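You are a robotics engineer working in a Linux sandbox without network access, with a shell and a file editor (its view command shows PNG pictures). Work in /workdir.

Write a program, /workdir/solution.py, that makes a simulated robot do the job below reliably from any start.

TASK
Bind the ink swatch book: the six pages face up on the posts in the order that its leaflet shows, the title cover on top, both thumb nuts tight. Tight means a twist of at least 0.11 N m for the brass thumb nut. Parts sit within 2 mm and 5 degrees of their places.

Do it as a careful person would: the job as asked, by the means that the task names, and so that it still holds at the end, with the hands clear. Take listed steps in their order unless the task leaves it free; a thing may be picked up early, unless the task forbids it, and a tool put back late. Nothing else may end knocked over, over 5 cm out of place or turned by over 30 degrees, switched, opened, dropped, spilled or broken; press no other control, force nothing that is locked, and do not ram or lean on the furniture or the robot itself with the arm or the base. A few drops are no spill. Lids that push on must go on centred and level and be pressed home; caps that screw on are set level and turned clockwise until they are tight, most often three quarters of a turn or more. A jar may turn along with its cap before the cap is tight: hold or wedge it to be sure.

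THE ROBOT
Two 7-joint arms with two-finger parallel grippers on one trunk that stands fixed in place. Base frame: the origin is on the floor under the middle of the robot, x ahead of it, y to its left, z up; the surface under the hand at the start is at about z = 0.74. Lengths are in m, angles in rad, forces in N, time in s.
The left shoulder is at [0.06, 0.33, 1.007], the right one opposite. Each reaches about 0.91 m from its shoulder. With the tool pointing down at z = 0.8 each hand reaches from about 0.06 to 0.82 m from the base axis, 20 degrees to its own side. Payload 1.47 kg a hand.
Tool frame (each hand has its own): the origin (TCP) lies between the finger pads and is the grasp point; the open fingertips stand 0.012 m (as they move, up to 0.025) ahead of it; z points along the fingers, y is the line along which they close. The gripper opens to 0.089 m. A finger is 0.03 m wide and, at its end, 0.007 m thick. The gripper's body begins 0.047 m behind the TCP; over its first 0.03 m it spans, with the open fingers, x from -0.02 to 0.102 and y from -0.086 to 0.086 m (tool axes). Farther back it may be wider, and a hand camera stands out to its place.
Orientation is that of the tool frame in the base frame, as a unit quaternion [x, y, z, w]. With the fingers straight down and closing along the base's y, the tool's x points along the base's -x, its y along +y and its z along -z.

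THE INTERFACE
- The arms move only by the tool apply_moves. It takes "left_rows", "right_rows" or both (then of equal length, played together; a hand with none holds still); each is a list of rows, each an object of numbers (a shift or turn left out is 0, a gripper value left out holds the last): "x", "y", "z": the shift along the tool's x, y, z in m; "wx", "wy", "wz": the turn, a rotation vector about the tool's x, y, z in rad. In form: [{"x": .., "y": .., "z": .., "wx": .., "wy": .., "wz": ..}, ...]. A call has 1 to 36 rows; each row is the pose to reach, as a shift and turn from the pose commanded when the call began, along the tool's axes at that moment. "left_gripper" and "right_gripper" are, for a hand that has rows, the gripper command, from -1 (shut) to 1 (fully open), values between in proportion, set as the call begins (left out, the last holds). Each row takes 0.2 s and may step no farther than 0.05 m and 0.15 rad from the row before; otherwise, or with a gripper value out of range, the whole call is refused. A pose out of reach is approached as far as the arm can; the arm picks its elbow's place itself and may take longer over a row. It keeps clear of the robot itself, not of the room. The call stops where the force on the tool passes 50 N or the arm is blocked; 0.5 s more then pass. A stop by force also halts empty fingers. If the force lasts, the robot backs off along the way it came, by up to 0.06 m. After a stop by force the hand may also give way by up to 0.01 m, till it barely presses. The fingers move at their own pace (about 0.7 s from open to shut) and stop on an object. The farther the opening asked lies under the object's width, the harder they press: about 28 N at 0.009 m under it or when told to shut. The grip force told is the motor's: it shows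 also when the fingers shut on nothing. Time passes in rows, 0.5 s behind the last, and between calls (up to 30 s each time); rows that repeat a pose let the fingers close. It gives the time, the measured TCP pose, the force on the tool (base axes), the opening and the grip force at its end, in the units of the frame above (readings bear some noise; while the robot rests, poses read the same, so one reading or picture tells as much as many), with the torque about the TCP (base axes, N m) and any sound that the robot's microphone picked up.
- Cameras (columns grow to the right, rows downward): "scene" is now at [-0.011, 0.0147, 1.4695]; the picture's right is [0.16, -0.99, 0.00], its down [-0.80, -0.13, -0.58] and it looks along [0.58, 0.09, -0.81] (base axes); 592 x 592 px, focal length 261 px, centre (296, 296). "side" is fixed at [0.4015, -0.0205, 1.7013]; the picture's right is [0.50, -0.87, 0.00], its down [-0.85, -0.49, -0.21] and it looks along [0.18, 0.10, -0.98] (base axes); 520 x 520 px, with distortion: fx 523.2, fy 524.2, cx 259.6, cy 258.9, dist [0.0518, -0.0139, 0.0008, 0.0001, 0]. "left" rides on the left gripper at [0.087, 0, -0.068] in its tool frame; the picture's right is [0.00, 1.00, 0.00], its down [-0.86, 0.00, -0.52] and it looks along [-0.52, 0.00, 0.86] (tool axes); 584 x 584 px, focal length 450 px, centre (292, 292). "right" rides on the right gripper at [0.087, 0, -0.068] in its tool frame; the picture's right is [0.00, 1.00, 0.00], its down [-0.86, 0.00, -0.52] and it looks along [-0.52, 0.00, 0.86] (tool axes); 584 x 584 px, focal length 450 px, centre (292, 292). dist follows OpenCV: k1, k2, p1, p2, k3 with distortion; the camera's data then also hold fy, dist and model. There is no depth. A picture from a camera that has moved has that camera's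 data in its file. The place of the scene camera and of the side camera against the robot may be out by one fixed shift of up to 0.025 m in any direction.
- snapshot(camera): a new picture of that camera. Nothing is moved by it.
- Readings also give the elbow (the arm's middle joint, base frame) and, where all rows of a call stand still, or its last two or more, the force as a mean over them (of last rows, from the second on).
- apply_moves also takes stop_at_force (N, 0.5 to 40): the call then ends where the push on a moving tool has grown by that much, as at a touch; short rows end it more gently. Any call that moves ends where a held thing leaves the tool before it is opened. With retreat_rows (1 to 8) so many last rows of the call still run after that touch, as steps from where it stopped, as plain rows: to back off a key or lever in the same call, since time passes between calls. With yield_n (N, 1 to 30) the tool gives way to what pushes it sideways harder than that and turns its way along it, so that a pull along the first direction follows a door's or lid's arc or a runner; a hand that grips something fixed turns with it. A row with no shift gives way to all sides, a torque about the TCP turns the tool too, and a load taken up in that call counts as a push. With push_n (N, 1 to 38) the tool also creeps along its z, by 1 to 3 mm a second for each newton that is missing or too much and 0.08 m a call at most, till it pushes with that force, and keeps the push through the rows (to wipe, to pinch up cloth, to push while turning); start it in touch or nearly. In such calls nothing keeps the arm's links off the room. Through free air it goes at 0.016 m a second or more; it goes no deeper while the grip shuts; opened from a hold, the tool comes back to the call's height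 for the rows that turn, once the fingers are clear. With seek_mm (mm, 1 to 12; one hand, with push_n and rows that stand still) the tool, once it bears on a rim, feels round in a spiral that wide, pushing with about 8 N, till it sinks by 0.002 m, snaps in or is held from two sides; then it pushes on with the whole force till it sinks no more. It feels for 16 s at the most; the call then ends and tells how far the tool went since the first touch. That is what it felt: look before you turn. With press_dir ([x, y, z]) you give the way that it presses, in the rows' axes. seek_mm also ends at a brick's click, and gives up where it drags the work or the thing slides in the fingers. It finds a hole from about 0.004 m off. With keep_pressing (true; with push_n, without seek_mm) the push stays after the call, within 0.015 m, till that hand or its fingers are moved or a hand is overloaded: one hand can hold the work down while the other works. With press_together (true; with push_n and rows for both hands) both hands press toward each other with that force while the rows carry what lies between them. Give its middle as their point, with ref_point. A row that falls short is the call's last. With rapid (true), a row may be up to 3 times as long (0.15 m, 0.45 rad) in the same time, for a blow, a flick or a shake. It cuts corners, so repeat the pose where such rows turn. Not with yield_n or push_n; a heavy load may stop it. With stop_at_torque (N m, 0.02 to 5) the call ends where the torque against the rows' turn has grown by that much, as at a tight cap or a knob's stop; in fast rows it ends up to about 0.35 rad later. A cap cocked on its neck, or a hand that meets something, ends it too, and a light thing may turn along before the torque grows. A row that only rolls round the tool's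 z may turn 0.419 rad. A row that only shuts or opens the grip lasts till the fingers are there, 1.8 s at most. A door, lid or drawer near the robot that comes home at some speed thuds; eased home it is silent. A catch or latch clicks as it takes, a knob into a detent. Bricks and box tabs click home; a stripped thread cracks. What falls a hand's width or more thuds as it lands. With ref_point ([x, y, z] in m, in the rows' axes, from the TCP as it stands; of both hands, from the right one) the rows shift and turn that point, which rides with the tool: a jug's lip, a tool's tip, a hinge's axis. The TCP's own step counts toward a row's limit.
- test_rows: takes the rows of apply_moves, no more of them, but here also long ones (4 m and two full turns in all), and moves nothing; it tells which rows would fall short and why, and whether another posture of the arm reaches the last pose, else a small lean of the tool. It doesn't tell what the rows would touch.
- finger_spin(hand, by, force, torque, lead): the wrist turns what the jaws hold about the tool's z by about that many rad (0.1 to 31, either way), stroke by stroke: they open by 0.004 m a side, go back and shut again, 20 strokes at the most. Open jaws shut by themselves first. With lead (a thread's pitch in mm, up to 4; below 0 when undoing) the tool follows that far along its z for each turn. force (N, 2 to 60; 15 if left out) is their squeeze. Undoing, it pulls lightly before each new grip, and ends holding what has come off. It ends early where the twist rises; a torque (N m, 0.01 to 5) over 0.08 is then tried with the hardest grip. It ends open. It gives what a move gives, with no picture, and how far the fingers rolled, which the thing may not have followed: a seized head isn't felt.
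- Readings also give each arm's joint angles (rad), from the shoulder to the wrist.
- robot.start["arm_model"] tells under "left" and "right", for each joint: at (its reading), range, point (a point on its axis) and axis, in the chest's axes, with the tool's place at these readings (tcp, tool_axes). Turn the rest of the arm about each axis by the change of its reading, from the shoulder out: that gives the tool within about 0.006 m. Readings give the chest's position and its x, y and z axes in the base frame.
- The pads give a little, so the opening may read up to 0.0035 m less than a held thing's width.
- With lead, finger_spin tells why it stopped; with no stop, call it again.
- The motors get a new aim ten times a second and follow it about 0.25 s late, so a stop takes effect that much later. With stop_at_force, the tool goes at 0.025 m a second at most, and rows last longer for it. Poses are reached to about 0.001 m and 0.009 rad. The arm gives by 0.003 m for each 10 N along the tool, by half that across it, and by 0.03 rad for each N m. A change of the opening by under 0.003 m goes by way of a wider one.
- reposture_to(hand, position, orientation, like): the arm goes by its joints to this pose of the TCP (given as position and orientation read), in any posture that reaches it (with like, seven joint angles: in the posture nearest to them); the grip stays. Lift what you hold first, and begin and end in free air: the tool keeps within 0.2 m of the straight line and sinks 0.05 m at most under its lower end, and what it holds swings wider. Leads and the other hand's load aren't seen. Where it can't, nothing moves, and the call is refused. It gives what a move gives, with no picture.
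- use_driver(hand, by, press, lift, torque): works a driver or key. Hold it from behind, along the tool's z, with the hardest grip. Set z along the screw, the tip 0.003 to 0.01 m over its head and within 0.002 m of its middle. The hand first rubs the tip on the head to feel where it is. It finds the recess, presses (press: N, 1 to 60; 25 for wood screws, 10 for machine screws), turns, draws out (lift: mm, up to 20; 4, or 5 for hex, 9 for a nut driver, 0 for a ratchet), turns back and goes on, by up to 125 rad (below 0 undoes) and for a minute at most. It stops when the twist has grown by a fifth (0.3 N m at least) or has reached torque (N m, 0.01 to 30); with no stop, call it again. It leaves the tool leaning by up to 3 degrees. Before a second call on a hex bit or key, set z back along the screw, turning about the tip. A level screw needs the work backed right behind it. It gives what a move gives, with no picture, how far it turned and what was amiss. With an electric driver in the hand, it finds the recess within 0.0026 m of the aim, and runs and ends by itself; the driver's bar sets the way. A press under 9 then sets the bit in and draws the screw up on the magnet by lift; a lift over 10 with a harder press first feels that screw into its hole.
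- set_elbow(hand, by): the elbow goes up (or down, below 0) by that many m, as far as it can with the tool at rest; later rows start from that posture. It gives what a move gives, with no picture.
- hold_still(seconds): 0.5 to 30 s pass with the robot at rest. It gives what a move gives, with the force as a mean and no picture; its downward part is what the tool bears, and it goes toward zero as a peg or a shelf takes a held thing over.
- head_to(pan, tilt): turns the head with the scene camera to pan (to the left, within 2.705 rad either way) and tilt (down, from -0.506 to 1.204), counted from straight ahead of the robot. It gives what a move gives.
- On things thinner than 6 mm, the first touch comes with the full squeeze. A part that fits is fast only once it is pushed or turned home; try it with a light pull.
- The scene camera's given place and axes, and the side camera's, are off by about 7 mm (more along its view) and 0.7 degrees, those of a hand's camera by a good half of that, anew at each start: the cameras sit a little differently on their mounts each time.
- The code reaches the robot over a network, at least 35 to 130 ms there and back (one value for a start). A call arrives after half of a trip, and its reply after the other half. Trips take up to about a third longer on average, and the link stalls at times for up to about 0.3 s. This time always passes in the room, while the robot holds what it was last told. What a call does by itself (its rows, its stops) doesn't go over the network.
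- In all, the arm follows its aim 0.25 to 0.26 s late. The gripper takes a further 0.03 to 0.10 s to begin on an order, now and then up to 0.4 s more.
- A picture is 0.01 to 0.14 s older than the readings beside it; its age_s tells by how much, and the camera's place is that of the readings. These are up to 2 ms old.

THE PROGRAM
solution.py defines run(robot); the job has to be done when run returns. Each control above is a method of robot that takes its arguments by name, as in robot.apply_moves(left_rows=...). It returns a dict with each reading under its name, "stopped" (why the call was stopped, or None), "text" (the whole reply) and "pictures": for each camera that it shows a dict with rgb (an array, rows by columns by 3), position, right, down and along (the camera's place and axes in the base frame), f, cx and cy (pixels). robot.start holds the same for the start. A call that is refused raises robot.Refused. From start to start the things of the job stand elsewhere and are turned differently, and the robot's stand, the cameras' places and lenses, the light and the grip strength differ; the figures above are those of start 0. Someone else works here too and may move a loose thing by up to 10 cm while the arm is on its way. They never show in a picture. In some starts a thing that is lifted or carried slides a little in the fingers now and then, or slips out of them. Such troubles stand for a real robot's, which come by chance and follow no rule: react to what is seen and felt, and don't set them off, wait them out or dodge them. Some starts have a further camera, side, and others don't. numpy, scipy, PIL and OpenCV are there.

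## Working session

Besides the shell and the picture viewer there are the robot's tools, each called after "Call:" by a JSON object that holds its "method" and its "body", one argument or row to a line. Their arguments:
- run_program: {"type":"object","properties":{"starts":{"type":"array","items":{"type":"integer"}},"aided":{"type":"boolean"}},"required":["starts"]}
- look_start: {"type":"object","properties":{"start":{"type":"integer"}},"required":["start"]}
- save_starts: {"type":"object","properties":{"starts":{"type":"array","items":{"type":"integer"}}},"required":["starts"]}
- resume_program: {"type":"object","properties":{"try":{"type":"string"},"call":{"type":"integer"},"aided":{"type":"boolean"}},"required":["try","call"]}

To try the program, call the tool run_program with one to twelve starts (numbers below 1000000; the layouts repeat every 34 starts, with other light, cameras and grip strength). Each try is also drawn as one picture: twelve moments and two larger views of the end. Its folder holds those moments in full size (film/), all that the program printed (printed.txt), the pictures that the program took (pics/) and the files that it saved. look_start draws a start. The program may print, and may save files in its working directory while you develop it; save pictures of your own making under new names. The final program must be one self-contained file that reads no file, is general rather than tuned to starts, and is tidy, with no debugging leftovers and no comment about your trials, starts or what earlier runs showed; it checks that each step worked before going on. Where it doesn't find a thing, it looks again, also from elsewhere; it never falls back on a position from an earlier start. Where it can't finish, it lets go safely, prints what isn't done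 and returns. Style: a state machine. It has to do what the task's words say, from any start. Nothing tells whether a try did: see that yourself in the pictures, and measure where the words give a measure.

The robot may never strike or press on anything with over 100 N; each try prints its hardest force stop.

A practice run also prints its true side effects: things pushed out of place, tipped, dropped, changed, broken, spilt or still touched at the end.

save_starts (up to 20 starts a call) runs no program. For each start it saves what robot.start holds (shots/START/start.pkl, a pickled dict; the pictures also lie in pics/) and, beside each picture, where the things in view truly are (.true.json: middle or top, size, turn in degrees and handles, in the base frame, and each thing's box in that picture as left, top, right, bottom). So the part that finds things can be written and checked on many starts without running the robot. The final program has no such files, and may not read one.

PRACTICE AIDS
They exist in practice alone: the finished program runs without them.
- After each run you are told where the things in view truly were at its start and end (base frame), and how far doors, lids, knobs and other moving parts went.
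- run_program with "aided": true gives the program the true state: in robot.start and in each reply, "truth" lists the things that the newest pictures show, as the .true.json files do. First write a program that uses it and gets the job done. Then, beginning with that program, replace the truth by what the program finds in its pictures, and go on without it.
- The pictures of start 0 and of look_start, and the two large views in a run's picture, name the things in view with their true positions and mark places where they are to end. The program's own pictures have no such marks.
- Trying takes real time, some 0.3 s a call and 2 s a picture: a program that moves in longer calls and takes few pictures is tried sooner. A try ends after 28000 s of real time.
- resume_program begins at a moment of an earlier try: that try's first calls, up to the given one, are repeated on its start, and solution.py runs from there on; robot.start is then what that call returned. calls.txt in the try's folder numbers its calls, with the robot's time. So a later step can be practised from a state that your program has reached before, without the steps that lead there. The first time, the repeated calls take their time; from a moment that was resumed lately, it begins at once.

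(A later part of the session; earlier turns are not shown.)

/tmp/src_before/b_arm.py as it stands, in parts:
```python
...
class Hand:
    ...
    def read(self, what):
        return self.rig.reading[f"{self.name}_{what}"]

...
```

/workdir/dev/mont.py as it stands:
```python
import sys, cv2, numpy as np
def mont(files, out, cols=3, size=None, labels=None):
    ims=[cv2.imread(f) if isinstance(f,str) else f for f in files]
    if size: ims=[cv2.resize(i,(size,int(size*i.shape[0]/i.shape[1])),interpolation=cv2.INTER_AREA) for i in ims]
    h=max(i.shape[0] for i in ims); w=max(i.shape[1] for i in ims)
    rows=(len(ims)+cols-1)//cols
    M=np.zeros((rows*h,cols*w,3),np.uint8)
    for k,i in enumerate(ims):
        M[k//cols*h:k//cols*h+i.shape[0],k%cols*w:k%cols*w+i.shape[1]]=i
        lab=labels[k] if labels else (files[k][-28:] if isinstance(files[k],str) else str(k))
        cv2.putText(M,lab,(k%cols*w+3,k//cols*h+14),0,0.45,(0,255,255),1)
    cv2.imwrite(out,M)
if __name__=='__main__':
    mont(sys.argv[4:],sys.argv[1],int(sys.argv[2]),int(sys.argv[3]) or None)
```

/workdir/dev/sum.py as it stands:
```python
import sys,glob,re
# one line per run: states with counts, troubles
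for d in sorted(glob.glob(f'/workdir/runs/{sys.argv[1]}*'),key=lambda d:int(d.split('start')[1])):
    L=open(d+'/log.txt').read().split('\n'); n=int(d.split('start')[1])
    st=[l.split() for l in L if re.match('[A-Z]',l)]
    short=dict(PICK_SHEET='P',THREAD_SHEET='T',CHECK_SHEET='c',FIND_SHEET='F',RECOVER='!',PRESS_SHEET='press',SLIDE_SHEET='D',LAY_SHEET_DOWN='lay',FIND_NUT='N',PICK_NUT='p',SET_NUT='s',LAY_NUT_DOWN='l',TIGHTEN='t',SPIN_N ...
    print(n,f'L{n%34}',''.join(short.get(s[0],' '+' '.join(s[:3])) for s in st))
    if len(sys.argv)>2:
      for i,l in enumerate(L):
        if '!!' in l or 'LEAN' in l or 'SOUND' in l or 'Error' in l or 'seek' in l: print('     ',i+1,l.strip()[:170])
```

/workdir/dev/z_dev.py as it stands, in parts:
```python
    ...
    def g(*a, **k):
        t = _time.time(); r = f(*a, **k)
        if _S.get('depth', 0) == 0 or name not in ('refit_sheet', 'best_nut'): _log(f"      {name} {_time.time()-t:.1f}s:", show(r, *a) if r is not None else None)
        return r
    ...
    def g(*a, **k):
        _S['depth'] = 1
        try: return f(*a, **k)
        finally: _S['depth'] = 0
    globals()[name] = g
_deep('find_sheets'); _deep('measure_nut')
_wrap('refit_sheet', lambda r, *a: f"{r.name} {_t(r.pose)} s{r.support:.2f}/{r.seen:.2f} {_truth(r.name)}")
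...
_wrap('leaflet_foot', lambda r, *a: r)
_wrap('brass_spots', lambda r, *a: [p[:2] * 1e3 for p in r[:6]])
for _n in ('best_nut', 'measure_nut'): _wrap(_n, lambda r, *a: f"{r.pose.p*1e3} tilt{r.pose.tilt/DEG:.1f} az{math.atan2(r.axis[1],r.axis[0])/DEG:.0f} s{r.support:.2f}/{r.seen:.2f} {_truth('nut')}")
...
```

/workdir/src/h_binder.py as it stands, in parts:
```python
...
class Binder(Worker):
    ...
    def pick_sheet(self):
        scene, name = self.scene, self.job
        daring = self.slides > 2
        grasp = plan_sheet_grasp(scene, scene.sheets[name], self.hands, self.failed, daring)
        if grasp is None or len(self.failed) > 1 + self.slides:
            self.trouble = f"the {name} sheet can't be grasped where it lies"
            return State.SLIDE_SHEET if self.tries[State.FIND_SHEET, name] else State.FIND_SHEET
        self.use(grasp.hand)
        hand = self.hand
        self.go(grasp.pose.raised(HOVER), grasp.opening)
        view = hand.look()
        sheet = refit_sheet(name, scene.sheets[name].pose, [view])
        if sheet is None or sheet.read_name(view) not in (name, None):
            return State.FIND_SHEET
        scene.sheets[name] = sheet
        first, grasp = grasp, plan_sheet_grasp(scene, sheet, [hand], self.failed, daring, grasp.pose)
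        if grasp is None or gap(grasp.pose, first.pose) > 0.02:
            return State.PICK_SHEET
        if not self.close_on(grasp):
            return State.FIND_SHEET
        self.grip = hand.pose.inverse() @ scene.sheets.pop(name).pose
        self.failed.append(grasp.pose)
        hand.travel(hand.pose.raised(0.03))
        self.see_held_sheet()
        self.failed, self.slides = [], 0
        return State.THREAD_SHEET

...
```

Call:
{"method": "run_program", "body": {
  "starts": [136,137,138,140,141,143,148,153,159,165],
  "aided": true
}}

```text
start 136: the program ran to its end; ended at 799 s after 377 calls; force stops 0; side effects: none; picture: runs/017_start136/film.png
truly, at the start (base frame, m): black swatch page middle [0.59, -0.13, 0.761], turned 3.0 degrees; purple swatch page middle [0.59, 0.185, 0.761], turned -2.0 degrees; blue swatch page middle [0.59, -0.215, 0.761], turned 178.0 degrees; teal swatch page middle [0.59, 0.355, 0.761], turned 1.0 degrees; green swatch page middle [0.59, 0.27, 0.761], turned -178.0 degrees; red swatch page middle [0.59, -0.045, 0.761], turned -3.0 degrees; title cover middle [0.71, 0.15, 0.761], turned -93.0 degrees; brass thumb nut middle [0.515, 0.103, 0.757], turned 52.0 degrees; brass thumb nut middle [0.716, -0.152, 0.757], turned 66.0 degrees; post cover middle [0.6, 0.07, 0.767], turned -90.0 degrees; grey project board middle [0.635, 0.07, 0.75], turned -90.0 degrees
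truly, at the end (base frame, m): black swatch page middle [0.567, 0.066, 0.756], turned -92.0 degrees; purple swatch page middle [0.59, 0.185, 0.761], turned -2.0 degrees; blue swatch page middle [0.59, -0.215, 0.761], turned 178.0 degrees; teal swatch page middle [0.59, 0.355, 0.761], turned 1.0 degrees; green swatch page middle [0.59, 0.27, 0.761], turned -178.0 degrees; red swatch page middle [0.59, -0.045, 0.761], turned -3.0 degrees; title cover middle [0.71, 0.15, 0.761], turned -93.0 degrees; brass thumb nut middle [0.515, 0.103, 0.757], turned 52.0 degrees; brass thumb nut middle [0.716, -0.152, 0.757], turned 66.0 degrees; address label middle [0.576, 0.76, 0.815], turned -90.0 degrees; label feeder middle [0.616, 0.76, 0.777], turned -90.0 degrees; post cover middle [0.601, 0.07, 0.767], turned -90.0 degrees; grey project board middle [0.635, 0.07, 0.75], turned -90.0 degrees
Not done (FIND_SHEET was tried too often (last: the black sheet is not to be seen)). Sheets not bound: black, purple, blue, teal, green, red, title. Nuts not tight: 2.

start 137: the program ran to its end; ended at 487 s after 262 calls; force stops 0; side effects: none; picture: runs/017_start137/film.png
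truly, at the start (base frame, m): black swatch page middle [0.59, -0.18, 0.761], turned 3.0 degrees; purple swatch page middle [0.59, 0.135, 0.761], turned -2.0 degrees; blue swatch page middle [0.59, -0.265, 0.761], turned 178.0 degrees; teal swatch page middle [0.59, 0.305, 0.761], turned 1.0 degrees; green swatch page middle [0.59, 0.22, 0.761], turned -178.0 degrees; red swatch page middle [0.59, -0.095, 0.761], turned -3.0 degrees; title cover middle [0.71, 0.1, 0.761], turned -93.0 degrees; brass thumb nut middle [0.729, 0.254, 0.757], turned -156.0 degrees; brass thumb nut middle [0.668, -0.267, 0.757], turned 31.0 degrees; address label middle [0.575, 0.71, 0.815], turned -90.0 degrees; post cover middle [0.6, 0.02, 0.767], turned -90.0 degrees; label feeder middle [0.616, 0.71, 0.777], turned -90.0 degrees; grey project board middle [0.635, 0.02, 0.75], turned -90.0 degrees
truly, at the end (base frame, m): black swatch page middle [0.601, 0.021, 0.756], turned -90.0 degrees; purple swatch page middle [0.601, 0.02, 0.759], turned -90.0 degrees; blue swatch page middle [0.6, 0.021, 0.761], turned -90.0 degrees; teal swatch page middle [0.601, 0.021, 0.764], turned -90.0 degrees; green swatch page middle [0.587, 0.214, 0.761], turned 173.0 degrees; red swatch page middle [0.59, -0.095, 0.761], turned -3.0 degrees; title cover middle [0.71, 0.1, 0.761], turned -93.0 degrees; brass thumb nut middle [0.729, 0.254, 0.757], turned -156.0 degrees; brass thumb nut middle [0.668, -0.267, 0.757], turned 31.0 degrees; address label middle [0.575, 0.71, 0.815], turned -90.0 degrees; label feeder middle [0.616, 0.71, 0.777], turned -90.0 degrees; post cover middle [0.6, 0.021, 0.767], turned -90.0 degrees; grey project board middle [0.635, 0.02, 0.75], turned -90.0 degrees
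Not done (CHECK_SHEET was tried too often (last: dropped on purpose)). Sheets not bound: teal, green, red, title. Nuts not tight: 2.

start 138: the program ran to its end; ended at 721 s after 326 calls; force stops 0; side effects: none; picture: runs/017_start138/film.png
truly, at the start (base frame, m): black swatch page middle [0.59, -0.13, 0.761], turned 3.0 degrees; purple swatch page middle [0.59, 0.185, 0.761], turned -2.0 degrees; blue swatch page middle [0.59, -0.215, 0.761], turned 178.0 degrees; teal swatch page middle [0.59, 0.355, 0.761], turned 1.0 degrees; green swatch page middle [0.59, 0.27, 0.761], turned -178.0 degrees; red swatch page middle [0.59, -0.045, 0.761], turned -3.0 degrees; title cover middle [0.71, 0.15, 0.761], turned -93.0 degrees; brass thumb nut middle [0.532, 0.124, 0.757], turned -163.0 degrees; brass thumb nut middle [0.737, 0.294, 0.757], turned -104.0 degrees; post cover middle [0.6, 0.07, 0.767], turned -90.0 degrees; grey project board middle [0.635, 0.07, 0.75], turned -90.0 degrees
truly, at the end (base frame, m): black swatch page middle [0.608, 0.057, 0.775], turned -90.0 degrees; purple swatch page middle [0.59, 0.185, 0.761], turned -2.0 degrees; blue swatch page middle [0.59, -0.215, 0.761], turned 178.0 degrees; teal swatch page middle [0.59, 0.355, 0.761], turned 1.0 degrees; green swatch page middle [0.59, 0.27, 0.761], turned -178.0 degrees; red swatch page middle [0.59, -0.045, 0.761], turned -3.0 degrees; title cover middle [0.71, 0.15, 0.761], turned -93.0 degrees; brass thumb nut middle [0.532, 0.124, 0.757], turned -163.0 degrees; brass thumb nut middle [0.737, 0.294, 0.757], turned -104.0 degrees; address label middle [0.575, 0.76, 0.815], turned -90.0 degrees; label feeder middle [0.616, 0.76, 0.777], turned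 -90.0 degrees; post cover middle [0.6, 0.071, 0.767], turned -90.0 degrees; grey project board middle [0.635, 0.07, 0.75], turned -90.0 degrees
Not done (FIND_SHEET was tried too often (last: the black sheet is not to be seen)). Sheets not bound: black, purple, blue, teal, green, red, title. Nuts not tight: 2.

start 140: the program ran to its end; ended at 381 s after 259 calls; force stops 0; side effects: none; picture: runs/017_start140/film.png
truly, at the start (base frame, m): black swatch page middle [0.59, -0.18, 0.761], turned 3.0 degrees; purple swatch page middle [0.59, 0.135, 0.761], turned -2.0 degrees; blue swatch page middle [0.59, -0.265, 0.761], turned 178.0 degrees; teal swatch page middle [0.59, 0.305, 0.761], turned 1.0 degrees; green swatch page middle [0.59, 0.22, 0.761], turned -178.0 degrees; red swatch page middle [0.59, -0.095, 0.761], turned -3.0 degrees; title cover middle [0.71, 0.1, 0.761], turned -93.0 degrees; brass thumb nut middle [0.679, -0.248, 0.757], turned -37.0 degrees; brass thumb nut middle [0.678, -0.205, 0.757], turned -103.0 degrees; post cover middle [0.6, 0.02, 0.767], turned -90.0 degrees; grey project board middle [0.635, 0.02, 0.75], turned -90.0 degrees
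truly, at the end (base frame, m): black swatch page middle [0.6, 0.02, 0.756], turned -90.0 degrees; purple swatch page middle [0.6, 0.02, 0.759], turned -90.0 degrees; blue swatch page middle [0.6, 0.021, 0.761], turned -90.0 degrees; teal swatch page middle [0.601, 0.02, 0.763], turned -90.0 degrees; green swatch page middle [0.601, 0.021, 0.766], turned -90.0 degrees; red swatch page middle [0.601, 0.021, 0.768], turned -90.0 degrees; title cover middle [0.601, 0.02, 0.771], turned -90.0 degrees; brass thumb nut middle [0.679, -0.248, 0.757], turned -37.0 degrees; brass thumb nut middle [0.678, -0.205, 0.757], turned -103.0 degrees; address label middle [0.575, 0.71, 0.815], turned -90.0 degrees; label feeder middle [0.616, 0.71, 0.777], turned -90.0 degrees; post cover middle [0.6, 0.02, 0.767], turned -90.0 degrees; grey project board middle [0.635, 0.02, 0.75], turned -90.0 degrees

start 141: the program ran to its end; ended at 805 s after 384 calls; force stops 0; side effects: none; picture: runs/017_start141/film.png
truly, at the start (base frame, m): black swatch page middle [0.59, -0.28, 0.761], turned 3.0 degrees; purple swatch page middle [0.59, 0.035, 0.761], turned -2.0 degrees; blue swatch page middle [0.59, -0.365, 0.761], turned 178.0 degrees; teal swatch page middle [0.59, 0.205, 0.761], turned 1.0 degrees; green swatch page middle [0.59, 0.12, 0.761], turned -178.0 degrees; red swatch page middle [0.59, -0.195, 0.761], turned -3.0 degrees; title cover middle [0.71, 0.0, 0.761], turned -93.0 degrees; brass thumb nut middle [0.673, -0.156, 0.757], turned -14.0 degrees; brass thumb nut middle [0.752, -0.168, 0.757], turned -152.0 degrees; address label middle [0.575, 0.61, 0.815], turned -90.0 degrees; label feeder middle [0.616, 0.61, 0.777], turned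 -90.0 degrees; post cover middle [0.6, -0.08, 0.767], turned -90.0 degrees; grey project board middle [0.635, -0.08, 0.75], turned -90.0 degrees
truly, at the end (base frame, m): black swatch page middle [0.582, -0.084, 0.781], turned -89.0 degrees; purple swatch page middle [0.59, 0.035, 0.761], turned -2.0 degrees; blue swatch page middle [0.59, -0.365, 0.761], turned 178.0 degrees; teal swatch page middle [0.59, 0.205, 0.761], turned 1.0 degrees; green swatch page middle [0.59, 0.12, 0.761], turned -178.0 degrees; red swatch page middle [0.59, -0.195, 0.761], turned -3.0 degrees; title cover middle [0.71, 0.0, 0.761], turned -93.0 degrees; brass thumb nut middle [0.673, -0.156, 0.757], turned -14.0 degrees; brass thumb nut middle [0.752, -0.168, 0.757], turned -152.0 degrees; address label middle [0.575, 0.61, 0.815], turned -90.0 degrees; label feeder middle [0.616, 0.61, 0.777], turned -90.0 degrees; post cover middle [0.601, -0.08, 0.767], turned -90.0 degrees; grey project board middle [0.635, -0.08, 0.75], turned -90.0 degrees
Not done (FIND_SHEET was tried too often (last: the black sheet is not to be seen)). Sheets not bound: black, purple, blue, teal, green, red, title. Nuts not tight: 2.

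start 143: the program ran to its end; ended at 494 s after 282 calls; force stops 0; side effects: none; picture: runs/017_start143/film.png
truly, at the start (base frame, m): black swatch page middle [0.69, -0.18, 0.761], turned 3.0 degrees; purple swatch page middle [0.69, 0.135, 0.761], turned -2.0 degrees; blue swatch page middle [0.69, -0.265, 0.761], turned 178.0 degrees; teal swatch page middle [0.69, 0.305, 0.761], turned 1.0 degrees; green swatch page middle [0.69, 0.22, 0.761], turned -178.0 degrees; red swatch page middle [0.69, -0.095, 0.761], turned -3.0 degrees; title cover middle [0.81, 0.1, 0.761], turned -93.0 degrees; brass thumb nut middle [0.555, 0.084, 0.745], turned 69.0 degrees; brass thumb nut middle [0.602, -0.287, 0.748], turned -101.0 degrees; post cover middle [0.7, 0.02, 0.767], turned -90.0 degrees; grey project board middle [0.735, 0.02, 0.75], turned -90.0 degrees
truly, at the end (base frame, m): black swatch page middle [0.7, 0.02, 0.756], turned -90.0 degrees; purple swatch page middle [0.7, 0.021, 0.759], turned -90.0 degrees; blue swatch page middle [0.7, 0.021, 0.761], turned -90.0 degrees; teal swatch page middle [0.7, 0.02, 0.763], turned -90.0 degrees; green swatch page middle [0.7, 0.021, 0.766], turned -90.0 degrees; red swatch page middle [0.7, 0.021, 0.768], turned -90.0 degrees; title cover middle [0.7, 0.02, 0.771], turned -90.0 degrees; brass thumb nut middle [0.555, 0.084, 0.745], turned 69.0 degrees; brass thumb nut middle [0.602, -0.287, 0.748], turned -101.0 degrees; address label middle [0.675, 0.71, 0.815], turned -90.0 degrees; label feeder middle [0.716, 0.71, 0.777], turned -90.0 degrees

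start 148: the program ran to its end; ended at 888 s after 430 calls; force stops 0; side effects: none; picture: runs/017_start148/film.png
truly, at the start (base frame, m): black swatch page middle [0.54, -0.23, 0.761], turned 3.0 degrees; purple swatch page middle [0.54, 0.085, 0.761], turned -2.0 degrees; blue swatch page middle [0.54, -0.315, 0.761], turned 178.0 degrees; teal swatch page middle [0.54, 0.255, 0.761], turned 1.0 degrees; green swatch page middle [0.54, 0.17, 0.761], turned -178.0 degrees; red swatch page middle [0.54, -0.145, 0.761], turned -3.0 degrees; title cover middle [0.66, 0.05, 0.761], turned -93.0 degrees; brass thumb nut middle [0.625, -0.134, 0.757], turned 86.0 degrees; brass thumb nut middle [0.453, -0.273, 0.75], turned -90.0 degrees; post cover middle [0.55, -0.03, 0.767], turned -90.0 degrees; grey project board middle [0.585, -0.03, 0.75], turned -90.0 degrees
truly, at the end (base frame, m): black swatch page middle [0.55, -0.03, 0.756], turned -90.0 degrees; purple swatch page middle [0.539, -0.03, 0.783], turned -94.0 degrees; blue swatch page middle [0.54, -0.315, 0.761], turned 178.0 degrees; teal swatch page middle [0.54, 0.255, 0.761], turned 1.0 degrees; green swatch page middle [0.54, 0.17, 0.761], turned -178.0 degrees; red swatch page middle [0.54, -0.145, 0.761], turned -3.0 degrees; title cover middle [0.66, 0.05, 0.761], turned -93.0 degrees; brass thumb nut middle [0.625, -0.134, 0.757], turned 86.0 degrees; brass thumb nut middle [0.453, -0.273, 0.75], turned -90.0 degrees; address label middle [0.525, 0.66, 0.815], turned -90.0 degrees; label feeder middle [0.566, 0.66, 0.777], turned -90.0 degrees; post cover middle [0.551, -0.03, 0.767], turned -90.0 degrees; swatch book leaflet middle [0.868, 0.068, 0.873],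 turned -87.0 degrees; grey project board middle [0.585, -0.03, 0.75], turned -90.0 degrees
Not done (FIND_SHEET was tried too often (last: the purple sheet is not to be seen)). Sheets not bound: purple, blue, teal, green, red, title. Nuts not tight: 2.

start 153: the program ran to its end; ended at 560 s after 333 calls; force stops 0; side effects: none; picture: runs/017_start153/film.png
truly, at the start (base frame, m): black swatch page middle [0.54, -0.08, 0.761], turned 3.0 degrees; purple swatch page middle [0.54, 0.235, 0.761], turned -2.0 degrees; blue swatch page middle [0.54, -0.165, 0.761], turned 178.0 degrees; teal swatch page middle [0.54, 0.405, 0.761], turned 1.0 degrees; green swatch page middle [0.54, 0.32, 0.761], turned -178.0 degrees; red swatch page middle [0.54, 0.005, 0.761], turned -3.0 degrees; title cover middle [0.66, 0.2, 0.761], turned -93.0 degrees; brass thumb nut middle [0.489, 0.159, 0.757], turned -70.0 degrees; brass thumb nut middle [0.446, 0.047, 0.745], turned 13.0 degrees; post cover middle [0.55, 0.12, 0.767], turned -90.0 degrees; grey project board middle [0.585, 0.12, 0.75], turned -90.0 degrees
truly, at the end (base frame, m): black swatch page middle [0.552, 0.12, 0.756], turned -90.0 degrees; purple swatch page middle [0.551, 0.12, 0.759], turned -90.0 degrees; blue swatch page middle [0.552, 0.12, 0.761], turned -90.0 degrees; teal swatch page middle [0.552, 0.119, 0.763], turned -90.0 degrees; green swatch page middle [0.551, 0.119, 0.766], turned -90.0 degrees; red swatch page middle [0.551, 0.12, 0.768], turned -90.0 degrees; title cover middle [0.551, 0.12, 0.771], turned -90.0 degrees; brass thumb nut middle [0.491, 0.159, 0.757], turned -70.0 degrees; brass thumb nut middle [0.446, 0.047, 0.745], turned 13.0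 degrees; address label middle [0.526, 0.81, 0.815], turned -90.0 degrees; label feeder middle [0.566, 0.81, 0.777], turned -90.0 degrees; post cover middle [0.552, 0.12, 0.767], turned -90.0 degrees; grey project board middle [0.587, 0.12, 0.75], turned -90.0 degrees

start 159: the program ran to its end; ended at 913 s after 391 calls; force stops 0; side effects: none; picture: runs/017_start159/film.png
truly, at the start (base frame, m): black swatch page middle [0.64, -0.13, 0.761], turned 3.0 degrees; purple swatch page middle [0.64, 0.185, 0.761], turned -2.0 degrees; blue swatch page middle [0.64, -0.215, 0.761], turned 178.0 degrees; teal swatch page middle [0.64, 0.355, 0.761], turned 1.0 degrees; green swatch page middle [0.64, 0.27, 0.761], turned -178.0 degrees; red swatch page middle [0.64, -0.045, 0.761], turned -3.0 degrees; title cover middle [0.76, 0.15, 0.761], turned -93.0 degrees; brass thumb nut middle [0.537, -0.196, 0.745], turned 147.0 degrees; brass thumb nut middle [0.515, -0.073, 0.745], turned -74.0 degrees; post cover middle [0.65, 0.07, 0.767], turned -90.0 degrees; grey project board middle [0.685, 0.07, 0.75], turned -90.0 degrees
truly, at the end (base frame, m): black swatch page middle [0.636, 0.074, 0.781], turned -90.0 degrees; purple swatch page middle [0.64, 0.185, 0.761], turned -2.0 degrees; blue swatch page middle [0.64, -0.215, 0.761], turned 178.0 degrees; teal swatch page middle [0.64, 0.355, 0.761], turned 1.0 degrees; green swatch page middle [0.64, 0.27, 0.761], turned -178.0 degrees; red swatch page middle [0.64, -0.045, 0.761], turned -3.0 degrees; title cover middle [0.76, 0.15, 0.761], turned -93.0 degrees; brass thumb nut middle [0.537, -0.196, 0.745], turned 147.0 degrees; brass thumb nut middle [0.515, -0.073, 0.745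], turned -74.0 degrees; address label middle [0.625, 0.76, 0.815], turned -90.0 degrees; label feeder middle [0.666, 0.76, 0.777], turned -90.0 degrees; post cover middle [0.65, 0.07, 0.767], turned -90.0 degrees
Not done (FIND_SHEET was tried too often (last: the black sheet is not to be seen)). Sheets not bound: black, purple, blue, teal, green, red, title. Nuts not tight: 2.

start 165: the program ran to its end; ended at 681 s after 354 calls; force stops 0; side effects: none; picture: runs/017_start165/film.png
truly, at the start (base frame, m): black swatch page middle [0.69, -0.13, 0.761], turned 3.0 degrees; purple swatch page middle [0.69, 0.185, 0.761], turned -2.0 degrees; blue swatch page middle [0.69, -0.215, 0.761], turned 178.0 degrees; teal swatch page middle [0.69, 0.355, 0.761], turned 1.0 degrees; green swatch page middle [0.69, 0.27, 0.761], turned -178.0 degrees; red swatch page middle [0.69, -0.045, 0.761], turned -3.0 degrees; title cover middle [0.81, 0.15, 0.761], turned -93.0 degrees; brass thumb nut middle [0.78, -0.165, 0.757], turned -40.0 degrees; brass thumb nut middle [0.618, -0.227, 0.757], turned -90.0 degrees; address label middle [0.676, 0.76, 0.815], turned -90.0 degrees; label feeder middle [0.716, 0.76, 0.777], turned -90.0 degrees
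truly, at the end (base frame, m): black swatch page middle [0.701, 0.07, 0.756], turned -90.0 degrees; purple swatch page middle [0.701, 0.07, 0.759], turned -90.0 degrees; blue swatch page middle [0.701, 0.07, 0.761], turned -90.0 degrees; teal swatch page middle [0.701, 0.07, 0.764], turned -90.0 degrees; green swatch page middle [0.69, 0.185, 0.761], turned 178.0 degrees; red swatch page middle [0.69, -0.045, 0.761], turned -3.0 degrees; title cover middle [0.81, 0.15, 0.761], turned -93.0 degrees; brass thumb nut middle [0.78, -0.165, 0.757], turned -40.0 degrees; brass thumb nut middle [0.618, -0.227, 0.757], turned -90.0 degrees; address label middle [0.676, 0.76, 0.815], turned -90.0 degrees; label feeder middle [0.716, 0.76, 0.777], turned -90.0 degrees
Not done (THREAD_SHEET was tried too often (last: the green sheet is not seen in the hand)). Sheets not bound: green, red, title. Nuts not tight: 2.
```

```bash
cd /workdir && python3 dev/sum.py 017 | cut -c1-200; cat > dev/brief.py <<'EOF'
import sys,re,glob
# brief.py RUN FROM TO : compact log
d=glob.glob(f'/workdir/runs/{sys.argv[1]}')[0]; L=open(d+'/log.txt').read().split('\n')
a=sys.argv[2]; a=int(a) if a.isdigit() else next(i for i,l in enumerate(L) if re.search(a,l))+1
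n=int(sys.argv[3]); allmoves=len(sys.argv)>4; out=0
job=None
for i,l in enumerate(L[a-1:],a):
    if re.match('[A-Z]',l): job=l.split()[1] if len(l.split())>1 else job
    if 'apply_' in l or 'set_el' in l:
        if not allmoves and not re.search('STOP|t_force|push_n|n1 ',l): continue
        l=re.sub(r'el\[.*?\] q\[.*?\]','',l); l=l.replace('apply_ ','').replace('; the commanded pose is now the measured one','')
        l=re.sub(r'ess_dir=\[.*?\]','',l); l=re.sub(r'stopped in (row \d+) \(\w+ hand\)',r'\1',l)
    if 'LOOK' in l and not allmoves: l=' '.join(l.split()[1:3])
    if 'find_sheets' in l: l='  find '+';'.join(p for p in l.split(':',1)[1].split(';') if job in p)
    if 'see_held' in l or 'brass_spots' in l or '>>' in l: continue
    l=re.sub(r' real\d+','',l); l=re.sub(r' \d+\.\ds:',':',l); l=re.sub(r' +',' ',l)
    print(l[:170],end=' ' if l.startswith('LOOK') else '\n'); out+=1
    if out>=n: print('next line',i+1); break
EOF
for s in 136 138 141 159; do echo == $s; python3 dev/brief.py 017_start$s 'on purpose' 24; done
```

```text
136 L0 S R C C PT!FPDFPDFPDFPPF!F!F!F!F!F!F!F!F!F!F. END t799 real1015
137 L1 S R C C PT!FPDFPDFPPTc PT!Fcpresscpressc PT!FPFPTc PT!FPFPTcpresscpresscpresscpresscpresscpresscpresscpresscpresscpresscpresscpresscpresscpressc. END t487 real586
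138 L2 S R C C PT!FPDF!FPDF!FPDF!FPF!FPFPFPF!F!F!F. END t721 real933
140 L4 S R C C PT!FPTc PT!FPPPTc PT!FPTc PT!FP!FPTcFc PT!FPTc PT!FPTc PT!FPTc N. END t381 real494
141 L5 S R C C PT!FPDFPDFPDFPF!F!F!F!F!F!F!F!F!F!F. END t805 real985
143 L7 S R C C PT!FPTc PT!FPTc PT!Fc PT!FPTc PT!FPDFPDFPDFPTlayFPTc PT!FPTc PT!FPTc N. END t494 real675
148 L12 S R C C PT!FPTTc PT!FPDFPDFPDFPFPF!F!F!F!F!F!F!F!F!F. END t888 real1113
153 L17 S R C C PT!FPTc PT!FPTc PT!FPFPTc PT!FPTc PT!FPTc PT!FPTTc PT!FPDFP!FPFPFPDFPFPDFPTTTTc N. END t560 real823
159 L23 S R C C PT!FPDFPPDFPPDFPPF!F!F!F!F!F!F!F!F!F!F. END t913 real1126
165 L29 S R C C PT!FPPDFcFcFcFcFcpressc PT!FPDFPPDFPPDFPFcFcpressc PT!FPTc PT!FPTTTc PT!FPFPFPDFPFPDFP!T!T!T!T!T!T!T!T!T!T!T!T!T!T. END t680 real912
== 136
RECOVER black t89 c46 !! dropped on purpose
FIND_SHEET black t90 c47
LOOK v20  find 
LOOK v21  find black [603. 64.1 775.5] yaw-89.6 tilt41.0 s0.93
PICK_SHEET black t98 c51
 plan_sheet_grasp: None
SLIDE_SHEET black t98 c51
 plan_slide: right [596. 63.9 799.9] y-88 p-0 r0 shift [-18.5 7.7 0. ]
 c54 t109 r n11 [595.8 64.4 798.1] y-88 p0 r0 o0.0 g16 F[-0.1 -0.2 -0.6] t_force=3.5 
 c55 t116 r n29 [586.2 67.9 787.8] y-88 p0 r-0 o0.0 g16 F[-0.5 -0.3 0.9] push_n=3 
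 c56 t122 r n29 [577.6 72.3 779.3] y-88 p0 r0 o0.0 g16 F[-0.1 -1.1 3.8] push_n=3 
FIND_SHEET black t123 c57
LOOK v22  find 
LOOK v23  find black [603.6 64.8 775.4] yaw-89.4 tilt41.3 s0.93
PICK_SHEET black t131 c61
 plan_sheet_grasp: None
SLIDE_SHEET black t131 c61
 plan_slide: right [596.6 64.5 799.8] y-88 p-0 r0 shift [-20. 0. 0.]
 c64 t142 r n11 [596.2 63.3 798.3] y-88 p0 r0 o0.0 g18 F[-0.6 -0.2 0.4] t_force=3.5 
 c65 t148 r n29 [586. 63.5 787.1] y-88 p0 r0 o0.0 g18 F[-0.3 -0.8 2. ] push_n=3 
next line 121
== 138
RECOVER black t89 c46 !! dropped on purpose
FIND_SHEET black t90 c47
LOOK v20  find 
LOOK v21  find black [598.3 58.6 776.3] yaw-81.8 tilt38.2 s0.95
PICK_SHEET black t98 c51
 plan_sheet_grasp: None
SLIDE_SHEET black t98 c51
 plan_slide: right [591.4 57.5 800.7] y-81 p-0 r0 shift [-20. 0. 0.]
 c54 t109 r n11 [592. 57. 798.3] y-81 p-0 r-0 o0.2 g23 F[0.3 0.5 0.2] t_force=3.5 
 c55 t115 r n29 [581.7 56.9 788.7] y-81 p-0 r-0 o0.2 g23 F[-0.4 0.3 1.8] push_n=3 
 c56 t122 r n29 [571.9 57.2 781.1] y-81 p-0 r-0 o0.2 g22 F[ 0. -0.1 0.8] push_n=3 
FIND_SHEET black t123 c57
LOOK v22  find 
LOOK v23  find 
LOOK v24  find 
LOOK v25  find 
LOOK v26  find 
next line 125
== 141
RECOVER black t89 c46 !! dropped on purpose
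FIND_SHEET black t90 c47
LOOK v20  find 
LOOK v21  find black [594.7 -84.7 771.7] yaw-90.7 tilt30.2 s0.83
PICK_SHEET black t98 c51
 plan_sheet_grasp: None
SLIDE_SHEET black t98 c51
 plan_slide: right [587.7 -84.7 796.1] y-90 p-0 r0 shift [-10. 0. 0.]
 c54 t109 r n11 [588.1 -84.1 794.3] y-90 p-0 r0 o0.1 g17 F[0.1 1. 0.9] t_force=3.5 
 c55 t115 r n29 [582.9 -83.6 790.8] y-90 p-0 r0 o0.1 g18 F[-0.4 0. 2.8] push_n=3 
 c56 t122 r n29 [578.5 -83.9 787.7] y-90 p-0 r0 o0.1 g17 F[-2. 0.3 3.4] push_n=3 
FIND_SHEET black t123 c57
LOOK v22  find black [597.1 -85. 773.4] yaw-90.3 tilt27.2 s0.81
PICK_SHEET black t126 c59
 plan_sheet_grasp: None
SLIDE_SHEET black t126 c59
 plan_slide: right [590.1 -85. 797.8] y-90 p-0 r0 shift [-13.9 -5.7 0. ]
 c61 t135 r n12 [590.4 -84.9 795.9] y-90 p0 r-0 o0.0 g16 F[-0.1 -0.1 0.8] t_force=3.5 
 c62 t141 r n29 [582.3 -87.5 790.3] y-90 p-0 r-0 o0.0 g16 F[-1.5 0.8 0.4] push_n=3 
 c63 t147 r n29 [576. -90.1 786.2] y-90 p0 r-0 o0.0 g16 F[-0.6 -0.3 2.6] push_n=3 
FIND_SHEET black t148 c64
next line 120
== 159
RECOVER black t94 c46 !! dropped on purpose
FIND_SHEET black t96 c47
LOOK v20  find 
LOOK v21  find black [650.6 74.7 775.4] yaw-90.0 tilt30.7 s0.80
PICK_SHEET black t106 c52
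 plan_sheet_grasp: None
SLIDE_SHEET black t106 c52
 plan_slide: left [643.6 74.6 799.8] y-90 p-0 r0 shift [-20. 0. 0.]
 c55 t118 l n11 [643.8 75.2 797.7] y-89 p-0 r-0 o0.1 g18 F[ 0.2 0.3 -0.7] t_force=3.5 
 c56 t124 l n29 [634.1 75.3 789.2] y-89 p-0 r-0 o0.1 g19 F[-0.6 -0.2 2.4] push_n=3 
 c57 t130 l n29 [624. 75.2 782. ] y-89 p-0 r-0 o0.1 g19 F[-0.5 0.3 3.1] push_n=3 
FIND_SHEET black t132 c58
LOOK v22  find black [646.3 74.1 774.2] yaw-90.2 tilt25.5 s0.75
PICK_SHEET black t135 c60
 plan_sheet_grasp: right [639.4 88.7 794. ] y-91 p7 r25 open64 touchFalse then None
LOOK v23  refit_sheet: black [648.7 73. 773.3] yaw-89.9 tilt35.8 s0.87/1.00 T[650. 74. 771.] yaw-90.0 tilt36
 plan_sheet_grasp: None
PICK_SHEET black t144 c63
 plan_sheet_grasp: None
SLIDE_SHEET black t144 c63
next line 121
```

```bash
cd /workdir && python3 dev/brief.py 017_start137 'CHECK_SHEET teal' 14;  echo; python3 dev/brief.py 017_start165 'CHECK_SHEET black' 22; echo;  python3 dev/brief.py 017_start165 'RECOVER green' 75
```

```text
CHECK_SHEET teal t334 c191
LOOK v59  refit_sheet: teal [599.5 19.9 766.7] yaw-90.1 tilt0.1 s0.88/1.00 T[600. 21. 764.] yaw-90.0 tilt0
PRESS_SHEET teal t334 c192
 c194 t341 l n12 [612.9 20.8 789. ] y-180 p0 r0 o0.2 g18 F[-0.9 1.2 3.6] t_force=6 
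CHECK_SHEET teal t342 c195
LOOK v60  refit_sheet: teal [599.5 20.4 766.8] yaw-90.1 tilt0.1 s0.96/1.00 T[600. 21. 764.] yaw-90.0 tilt0
PRESS_SHEET teal t345 c197
 c199 t352 l n12 [612.7 21. 789. ] y-180 p-0 r-0 o0.0 g18 F[-0.4 -0.2 0.1] t_force=6 STOP row 12: the force on the tool changed by as much as was asked; the commanded pos
CHECK_SHEET teal t353 c200
LOOK v61  refit_sheet: teal [599.6 20.3 766.8] yaw-90.0 tilt0.1 s0.97/1.00 T[600. 21. 764.] yaw-90.0 tilt0
PRESS_SHEET teal t356 c202
next line 368

CHECK_SHEET black t138 c62
LOOK v24  refit_sheet: None
LOOK v25  refit_sheet: None
FIND_SHEET black t146 c66
LOOK v26  find 
LOOK v27  find black [702.2 69.7 771.7] yaw-89.9 tilt31.4 s0.89
CHECK_SHEET black t153 c70
LOOK v28  refit_sheet: None
LOOK v29  refit_sheet: None
FIND_SHEET black t161 c74
LOOK v30  find 
LOOK v31  find black [702.1 69.9 771.7] yaw-89.9 tilt31.4 s0.88
CHECK_SHEET black t169 c78
LOOK v32 next line 148

RECOVER green t513 c254 !! dropped on purpose
FIND_SHEET green t514 c255
LOOK v85  find green [692.9 233.1 763.5] yaw-162.5 tilt0.5 s0.99
PICK_SHEET green t516 c257
 plan_sheet_grasp: left [692.9 233.1 783.3] y-162 p-0 r0 open64 touchTrue then [700.6 69.5 789.1] y-90 p0 r-0
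LOOK v86  refit_sheet: green [692.3 233.1 763.6] yaw-162.4 tilt0.8 s0.95/1.00 T[692. 234. 761.] yaw-162.0 tilt0
 plan_sheet_grasp: left [692.3 233.1 783.3] y-162 p-0 r0 open64 touchTrue then [700.6 69.5 789.1] y-90 p0 r-0
 c261 t526 l n11 [692.6 234.5 780.7] y-163 p-0 r-0 o63.8 g0 F[-0.3 0.2 0.5] t_force=3.5 
 c262 t527 l n1 [694.6 237.5 784.2] y-163 p-0 r-1 o40.4 g2 F[0.2 1.5 3.8] gripper=-0.1 
 c263 t528 l n1 [694.5 237.1 784.2] y-163 p-0 r-1 o64.0 g0 F[-1.5 0.2 -0.6] gripper=0.44 
FIND_SHEET green t530 c265
LOOK v87  find green [694.4 228.9 755.5] yaw-170.9 tilt0.2 s0.98
PICK_SHEET green t532 c267
 plan_sheet_grasp: left [725.5 234.9 779.9] y167 p-20 r0 open80 touchTrue then None
LOOK v88  refit_sheet: green [694.1 228.6 755.8] yaw-170.9 tilt0.4 s0.98/1.00 T[694. 229. 753.] yaw-171.0 tilt0
 plan_sheet_grasp: left [725.1 234.6 779.9] y167 p-20 r0 open80 touchTrue then None
 c271 t540 l n11 [723.9 234.9 779.9] y167 p-20 r0 o80.4 g0 F[1.9 0.6 3.1] t_force=3.5 
 c272 t541 l n1 [723.4 235.1 781.9] y167 p-20 r0 o39.8 g1 F[-1.3 -0.3 6.5] gripper=-0.1 
 c273 t543 l n1 [723.1 235.1 782.4] y167 p-20 r0 o80.3 g0 F[-0.5 -0.5 -0.4] gripper=0.8 
FIND_SHEET green t544 c274
LOOK v89  find green [694.3 228.9 755.5] yaw-170.9 tilt0.1 s0.99
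PICK_SHEET green t546 c276
 plan_sheet_grasp: left [725.4 234.9 779.9] y167 p-20 r0 open80 touchTrue then None
SLIDE_SHEET green t546 c276
 plan_slide: left [690.1 228.3 779.5] y-171 p-10 r0 shift [83.1 34.4 0. ]
 c278 t552 l n11 [690.6 228.8 781.2] y-171 p-10 r0 o0.2 g22 F[0.5 0.4 0.3] t_force=3.5 STOP row 10: the force on the tool changed by as much as was asked; the commanded p
 c279 t559 l n29 [732.1 245.2 781. ] y-171 p-10 r0 o0.2 g22 F[-1. -1. 3.1] push_n=3 
 c280 t565 l n29 [774. 262.3 778.8] y-171 p-10 r0 o0.2 g21 F[-2.2 -1.2 3. ] push_n=3 
FIND_SHEET green t566 c281
LOOK v90  find green [695.5 229.6 755.6] yaw-171.3 tilt0.1 s0.99
PICK_SHEET green t569 c284
 plan_sheet_grasp: left [726.6 235.4 779.9] y167 p-20 r0 open80 touchTrue then None
LOOK v91  refit_sheet: green [695.4 229.3 755.7] yaw-171.3 tilt0.4 s0.99/1.00 T[695. 230. 753.] yaw-171.0 tilt0
 plan_sheet_grasp: left [726.5 235.1 779.9] y167 p-20 r0 open80 touchTrue then None
 c288 t576 l n11 [727.8 234.3 779.7] y166 p-20 r0 o80.0 g1 F[0.4 0.1 3.3] t_force=3.5 
 c289 t578 l n1 [728.4 232.3 782.1] y167 p-20 r0 o38.1 g1 F[-1.1 -2.1 6.6] gripper=-0.1 
 c290 t579 l n1 [728.9 232.5 781.9] y167 p-20 r0 o80.1 g0 F[ 0.3 0.7 -0.2] gripper=0.8 
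FIND_SHEET green t581 c292
LOOK v92  find green [695.8 229.5 755.7] yaw-171.2 tilt0.2 s0.99
PICK_SHEET green t583 c294
 plan_sheet_grasp: left [726.9 235.3 779.9] y167 p-20 r0 open80 touchTrue then None
SLIDE_SHEET green t583 c294
 plan_slide: left [691.5 228.8 779.8] y-171 p-10 r0 shift [83.1 34.4 0. ]
 c296 t589 l n11 [692.1 229.4 781.1] y-171 p-10 r-0 o0.0 g22 F[0.6 0. 0.3] t_force=3.5 STOP row 10: the force on the tool changed by as much as was asked; the commanded p
 c297 t596 l n29 [733.7 246.6 781.1] y-171 p-10 r-0 o0.0 g22 F[-2. 0.4 1.7] push_n=3 
 c298 t602 l n29 [775.2 263.9 778.7] y-171 p-10 r-0 o0.0 g22 F[-1.8 -1.7 3.4] push_n=3 
FIND_SHEET green t603 c299
LOOK v93  find green [696.5 229.8 755.8] yaw-171.3 tilt0.1 s0.98
PICK_SHEET green t606 c302
 plan_sheet_grasp: left [727.5 234.9 780.9] y-179 p-30 r0 open69 touchTrue then [694.2 100.6 795. ] y-90 p-30 r4
LOOK v94  refit_sheet: green [696.3 229.8 755.9] yaw-171.3 tilt0.4 s0.98/0.76 T[696. 230. 753.] yaw-171.0 tilt0
 plan_sheet_grasp: left [727.3 234.9 780.9] y-179 p-30 r0 open69 touchTrue then [694.2 100.6 794.9] y-90 p-30 r4
 c306 t614 l n11 [727.7 234.9 778. ] y-179 p-30 r-0 o68.9 g0 F[ 1.1 -0.2 1.5] t_force=3.5 
 c307 t615 l n1 [727.3 233. 779.5] y-179 p-30 r-0 o52.4 g28 F[-1.3 -0.3 3.4] gripper=-0.1 
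LOOK v95  refit_sheet: None
 refit_sheet: None
 refit_sheet: None
 refit_sheet: None
 refit_sheet: None
 refit_sheet: None
 refit_sheet: None
 refit_sheet: None
 refit_sheet: None
 refit_sheet: None
next line 570
```

```bash
cd /workdir && cat > dev/grasps.py <<'EOF'
import sys,re,glob,math
num=r'(-?[\d.]+)'
for d in sorted(glob.glob(f'/workdir/runs/{sys.argv[1]}*')):
    L=open(d+'/log.txt').read().split('\n')
    idx=[i for i,l in enumerate(L) if re.match('[A-Z]',l)]+[len(L)]
    for a,b in zip(idx,idx[1:]):
        if not L[a].startswith('PICK_SHEET'): continue
        B=L[a:b]; close=[l for l in B if ' n1 ' in l and 'gripper=' in l and 'apply' in l and re.search(r'gripper=(-0\.[012]|-0\.0)',l)]
        if not close: continue
        fit=[l for l in B if 'refit_sheet' in l][0]; plan=[l for l in B if 'plan_sheet_grasp' in l][-1]
        m=re.search(r'\[\s*'+num+r'\s+'+num+r'\s+'+num+r'\s*\] yaw'+num+' tilt'+num,fit); sx,sy,sz,syaw,tilt=map(float,m.groups())
        m=re.search(r'\[\s*'+num+r'\s+'+num+r'\s+'+num+r'\s*\] y'+num+' p'+num+' r'+num+r' open(\d+) touch(\w+) then (\w*)',plan); gx,gy,gz,gyaw,p,r,op=map(float,m.groups()[:7]); touch=m.group(8)[0]; then=m.group(9)
        if touch=='F' and tilt<2.5 and abs(sz-763.3)<2.5 and len(sys.argv)<3: continue
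        low=[l for l in B if 't_force' in l][0]; lz=float(re.search(r'\[\s*'+num+r'\s+'+num+r'\s+'+num,low).group(3)); F=re.search(r'F\[\s*'+num+r'\s+'+num+r'\s+'+num,low).group(3)
        c=close[0]; o=re.search(r' o([\d.]+) g(-?\d+)',c).groups(); cz=float(re.search(r'\[\s*'+num+r'\s+'+num+r'\s+'+num,c).group(3))
        skew=(gyaw-syaw+90)%180-90; shift=(gx-sx)*math.cos(math.radians(syaw))+(gy-sy)*math.sin(math.radians(syaw))
        print(d[-3:],a+1,L[a].split()[1][:3],f'z{sz:.0f} tilt{tilt:.0f} p{p:.0f} r{r:.0f} sk{skew:.0f} sh{shift:.0f} {touch} {"noseat" if then else ""} low{lz-gz:.1f} F{F}{"S" if "STOP" in low else ""} dz{cz-lz:.1f} o{o[0]} ->',L[b].split()[0][:6],L[b].split('!!')[1][-30:] if '!!' in L[b] else '')
EOF
python3 dev/grasps.py 017
```

```text
137 138 bla z771 tilt31 p13 r-31 sk2 sh26 F noseat low0.3 F0.5 dz0.3 o52.1 -> THREAD 
137 237 blu z759 tilt9 p8 r-8 sk0 sh-36 F  low0.5 F0.9 dz0.6 o39.8 -> FIND_S 
137 252 blu z759 tilt8 p-3 r-8 sk1 sh1 T  low-2.4 F-0.7 dz0.9 o52.3 -> THREAD 
137 308 tea z767 tilt0 p10 r0 sk-0 sh37 F  low0.6 F0.8 dz-0.1 o39.7 -> FIND_S 
137 323 tea z767 tilt0 p-0 r0 sk0 sh0 T  low-3.6 F0.8 dz1.7 o52.2 -> THREAD 
140 93 bla z759 tilt0 p-0 r0 sk0 sh-0 T  low-2.7 F2. dz1.9 o51.9 -> THREAD 
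140 161 pur z763 tilt2 p20 r0 sk-0 sh27 F  low-1.0 F0.7 dz0.0 o52.1 -> THREAD 
140 224 blu z776 tilt29 p17 r-29 sk-0 sh37 F noseat low-0.6 F-0.1 dz0.3 o52.0 -> THREAD 
140 296 tea z766 tilt2 p10 r0 sk-0 sh27 F  low-0.7 F-0.9 dz0.0 o52.0 -> THREAD 
140 355 gre z769 tilt13 p2 r6 sk1 sh23 F  low0.4 F0.7 dz-0.9 o52.3 -> THREAD 
140 406 red z780 tilt18 p-15 r-18 sk2 sh-28 F  low0.4 F0.6 dz0.2 o51.7 -> THREAD 
140 459 tit z781 tilt16 p-11 r16 sk-0 sh3 F noseat low0.5 F-0.7 dz0.4 o56.2 -> THREAD 
141 143 bla z772 tilt32 p-0 r-0 sk-0 sh-12 T noseat low-2.4 F0. dz2.7 o32.3 -> FIND_S 
143 94 bla z759 tilt0 p-20 r0 sk-0 sh37 F  low-1.5 F0.4 dz1.9 o52.0 -> THREAD 
143 235 tea z766 tilt0 p-0 r0 sk0 sh-24 T  low-3.3 F0.7 dz1.7 o52.0 -> THREAD 
143 334 gre z779 tilt22 p-9 r-22 sk-0 sh-46 F noseat low0.5 F-0.5 dz-1.0 o52.1 -> THREAD 
143 416 red z780 tilt19 p-16 r19 sk9 sh37 F noseat low-1.1 F-1.1 dz0.3 o53.9 -> THREAD 
143 476 tit z777 tilt16 p-16 r16 sk1 sh-10 F  low-1.3 F1.2 dz0.1 o56.0 -> THREAD 
148 95 bla z765 tilt6 p-5 r-5 sk-0 sh2 F  low-1.0 F-0.2 dz0.2 o52.0 -> THREAD 
148 237 pur z775 tilt32 p-10 r-0 sk0 sh-3 T noseat low-2.6 F-0.3 dz2.4 o31.9 -> FIND_S 
153 93 bla z763 tilt11 p-6 r-10 sk-1 sh-14 F  low-0.1 F-0.1 dz0.2 o51.9 -> THREAD 
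153 145 pur z762 tilt5 p-8 r-5 sk-1 sh-36 F  low0.8 F-0.2 dz0.3 o52.3 -> THREAD 
153 197 blu z763 tilt1 p-0 r0 sk-0 sh-0 T  low-2.9 F-0.1 dz5.6 o39.5 -> FIND_S 
153 212 blu z763 tilt1 p-0 r0 sk-0 sh-0 T  low-1.9 F-0.2 dz0.6 o52.1 -> THREAD 
153 316 gre z763 tilt0 p-0 r0 sk0 sh-0 T  low-2.7 F3.2 dz2.4 o52.0 -> THREAD 
153 375 red z771 tilt0 p-20 r0 sk0 sh37 F  low-0.9 F0.2 dz0.0 o52.4 -> THREAD 
153 455 tit z756 tilt0 p-40 r0 sk-22 sh-3 T  low-3.1 F-0.1 dz2.9 o60.9 -> RECOVE d pose is now the measured one
153 471 tit z756 tilt0 p-10 r0 sk-0 sh27 T  low3.9 F1.S dz0.1 o43.7 -> FIND_S 
153 486 tit z756 tilt0 p-10 r0 sk-0 sh27 T  low3.6 F-0.4S dz0.2 o44.2 -> FIND_S 
153 514 tit z756 tilt0 p-10 r0 sk-8 sh9 T  low2.8 F0.6S dz1.7 o43.9 -> FIND_S 
153 542 tit z756 tilt0 p-0 r0 sk0 sh43 T  low-2.2 F0.5 dz2.0 o56.7 -> THREAD 
165 265 pur z775 tilt32 p-0 r0 sk0 sh0 T noseat low-2.4 F0.4 dz2.8 o31.8 -> FIND_S 
165 383 tea z766 tilt0 p-20 r0 sk0 sh-37 F  low-1.1 F-0.9 dz0.1 o52.2 -> THREAD 
165 474 gre z764 tilt1 p-0 r0 sk0 sh-0 T  low-2.6 F0.5 dz3.5 o40.4 -> FIND_S 
165 490 gre z756 tilt0 p-20 r0 sk-22 sh-32 T noseat low0.0 F3.1 dz2.0 o39.8 -> FIND_S 
165 519 gre z756 tilt0 p-20 r0 sk-22 sh-32 T noseat low-0.2 F3.3 dz2.4 o38.1 -> FIND_S 
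165 549 gre z756 tilt0 p-30 r0 sk-8 sh-31 T  low-2.9 F1.5 dz1.5 o52.4 -> RECOVE  sheet is not seen in the hand
```

```bash
cd /workdir && python3 dev/brief.py 017_start153 'RECOVER title' 40; grep -n "LOOK" runs/017_start153/log.txt | awk -F: '$1>440 && $1<545' | awk '{print $1,$4}' | tr '\n' ' '
```

```text
RECOVER title t359 c234 !! dropped on purpose
FIND_SHEET title t360 c235
LOOK v75  find title [619.1 173. 755.7] yaw-91.4 tilt0.9 s0.94
PICK_SHEET title t364 c237
 plan_sheet_grasp: None
SLIDE_SHEET title t364 c237
 plan_slide: left [618.5 173.6 780.1] y-91 p-0 r0 shift [ 26.8 -64.7 0. ]
 c239 t372 l n11 [617.5 172.4 779.4] y-91 p-0 r0 o0.0 g22 F[-0.1 -0.1 0.3] t_force=3.5 
 c240 t379 l n29 [631.1 139.9 779.3] y-91 p-0 r0 o0.0 g22 F[-0.4 1.5 2.3] push_n=3 
 c241 t385 l n29 [644.8 107.9 779.2] y-91 p-0 r0 o0.0 g23 F[-0.4 2.2 3.3] push_n=3 
FIND_SHEET title t386 c242
LOOK v76  find title [619.4 168.9 755.6] yaw-89.0 tilt0.6 s0.95
PICK_SHEET title t390 c244
 plan_sheet_grasp: left [620.8 172.4 778.8] y69 p-40 r0 open85 touchTrue then [551.4 123.4 797.4] y68 p-40 r0
LOOK v77  refit_sheet: title [619.6 169.2 755.5] yaw-89.1 tilt0.4 s0.94/0.98 T[619. 169. 753.] yaw-89.0 tilt0
 plan_sheet_grasp: left [620.9 172.7 778.8] y69 p-40 r0 open85 touchTrue then [551.4 123.4 797.4] y68 p-40 r0
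 c248 t401 l n11 [621.7 173. 775.7] y69 p-40 r-0 o84.9 g0 F[-0.2 -0.3 -0.1] t_force=3.5 
 c249 t402 l n1 [620.9 173.6 778.6] y69 p-40 r-0 o60.9 g28 F[-4.9 3.1 6.4] gripper=-0.01 
 c250 t403 l n2 [619.1 172.3 802.9] y69 p-40 r0 o44.1 g1 F[-2.7 0.2 0.4] STOP row 2: the held thing left the tool
RECOVER title t403 c250 !! stopped in row 2 (left hand): the held thing left the tool; the commanded pose is now the measured one
FIND_SHEET title t404 c251
LOOK v78  find title [620.4 164.2 756.1] yaw-85.9 tilt0.9 s0.97
PICK_SHEET title t408 c253
 plan_sheet_grasp: left [622.4 137.4 777.5] y-86 p-10 r0 open68 touchTrue then [550. 93. 794.9] y-90 p-10 r-0
LOOK v79  refit_sheet: title [620.6 163.8 755.8] yaw-85.8 tilt0.4 s0.93/1.00 T[621. 164. 753.] yaw-86.0 tilt0
 plan_sheet_grasp: left [622.6 137. 777. ] y-86 p-10 r0 open68 touchTrue then [550. 93. 794.7] y-90 p-10 r-0
 c257 t418 l n11 [622.9 136.1 780.9] y-86 p-10 r0 o67.5 g0 F[0. 0.2 1. ] t_force=3.5 STOP row 9: the force on the tool changed by as much as was asked; the commanded pose
 c258 t419 l n1 [622.6 137.1 781. ] y-86 p-10 r-0 o43.7 g0 F[ 0. -0.1 1.5] gripper=-0.01 
 c259 t420 l n1 [623.7 137.4 781.3] y-86 p-10 r0 o67.7 g0 F[1.2 1.2 0.9] gripper=0.53 
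FIND_SHEET title t421 c260
LOOK v80  find title [620.3 164. 755.8] yaw-85.8 tilt0.6 s0.98
PICK_SHEET title t425 c262
 plan_sheet_grasp: left [623. 127.3 776.8] y-86 p-10 r0 open68 touchTrue then [550. 83. 794.5] y-90 p-10 r-0
LOOK v81 next line 490
453: v76 458: v77 469: v78 474: v79 484: v80 489: v81 499: v82 512: v83 517: v84 527: v85 540: v86 
```

```bash
cd /workdir && python3 dev/mont.py dev/m1.png 4 400 runs/017_start153/v07{5,9}.png runs/017_start165/v0{85,87,94,95}.png runs/017_start141/v022.png runs/017_start159/v035.png
```

```text
(no output)
```

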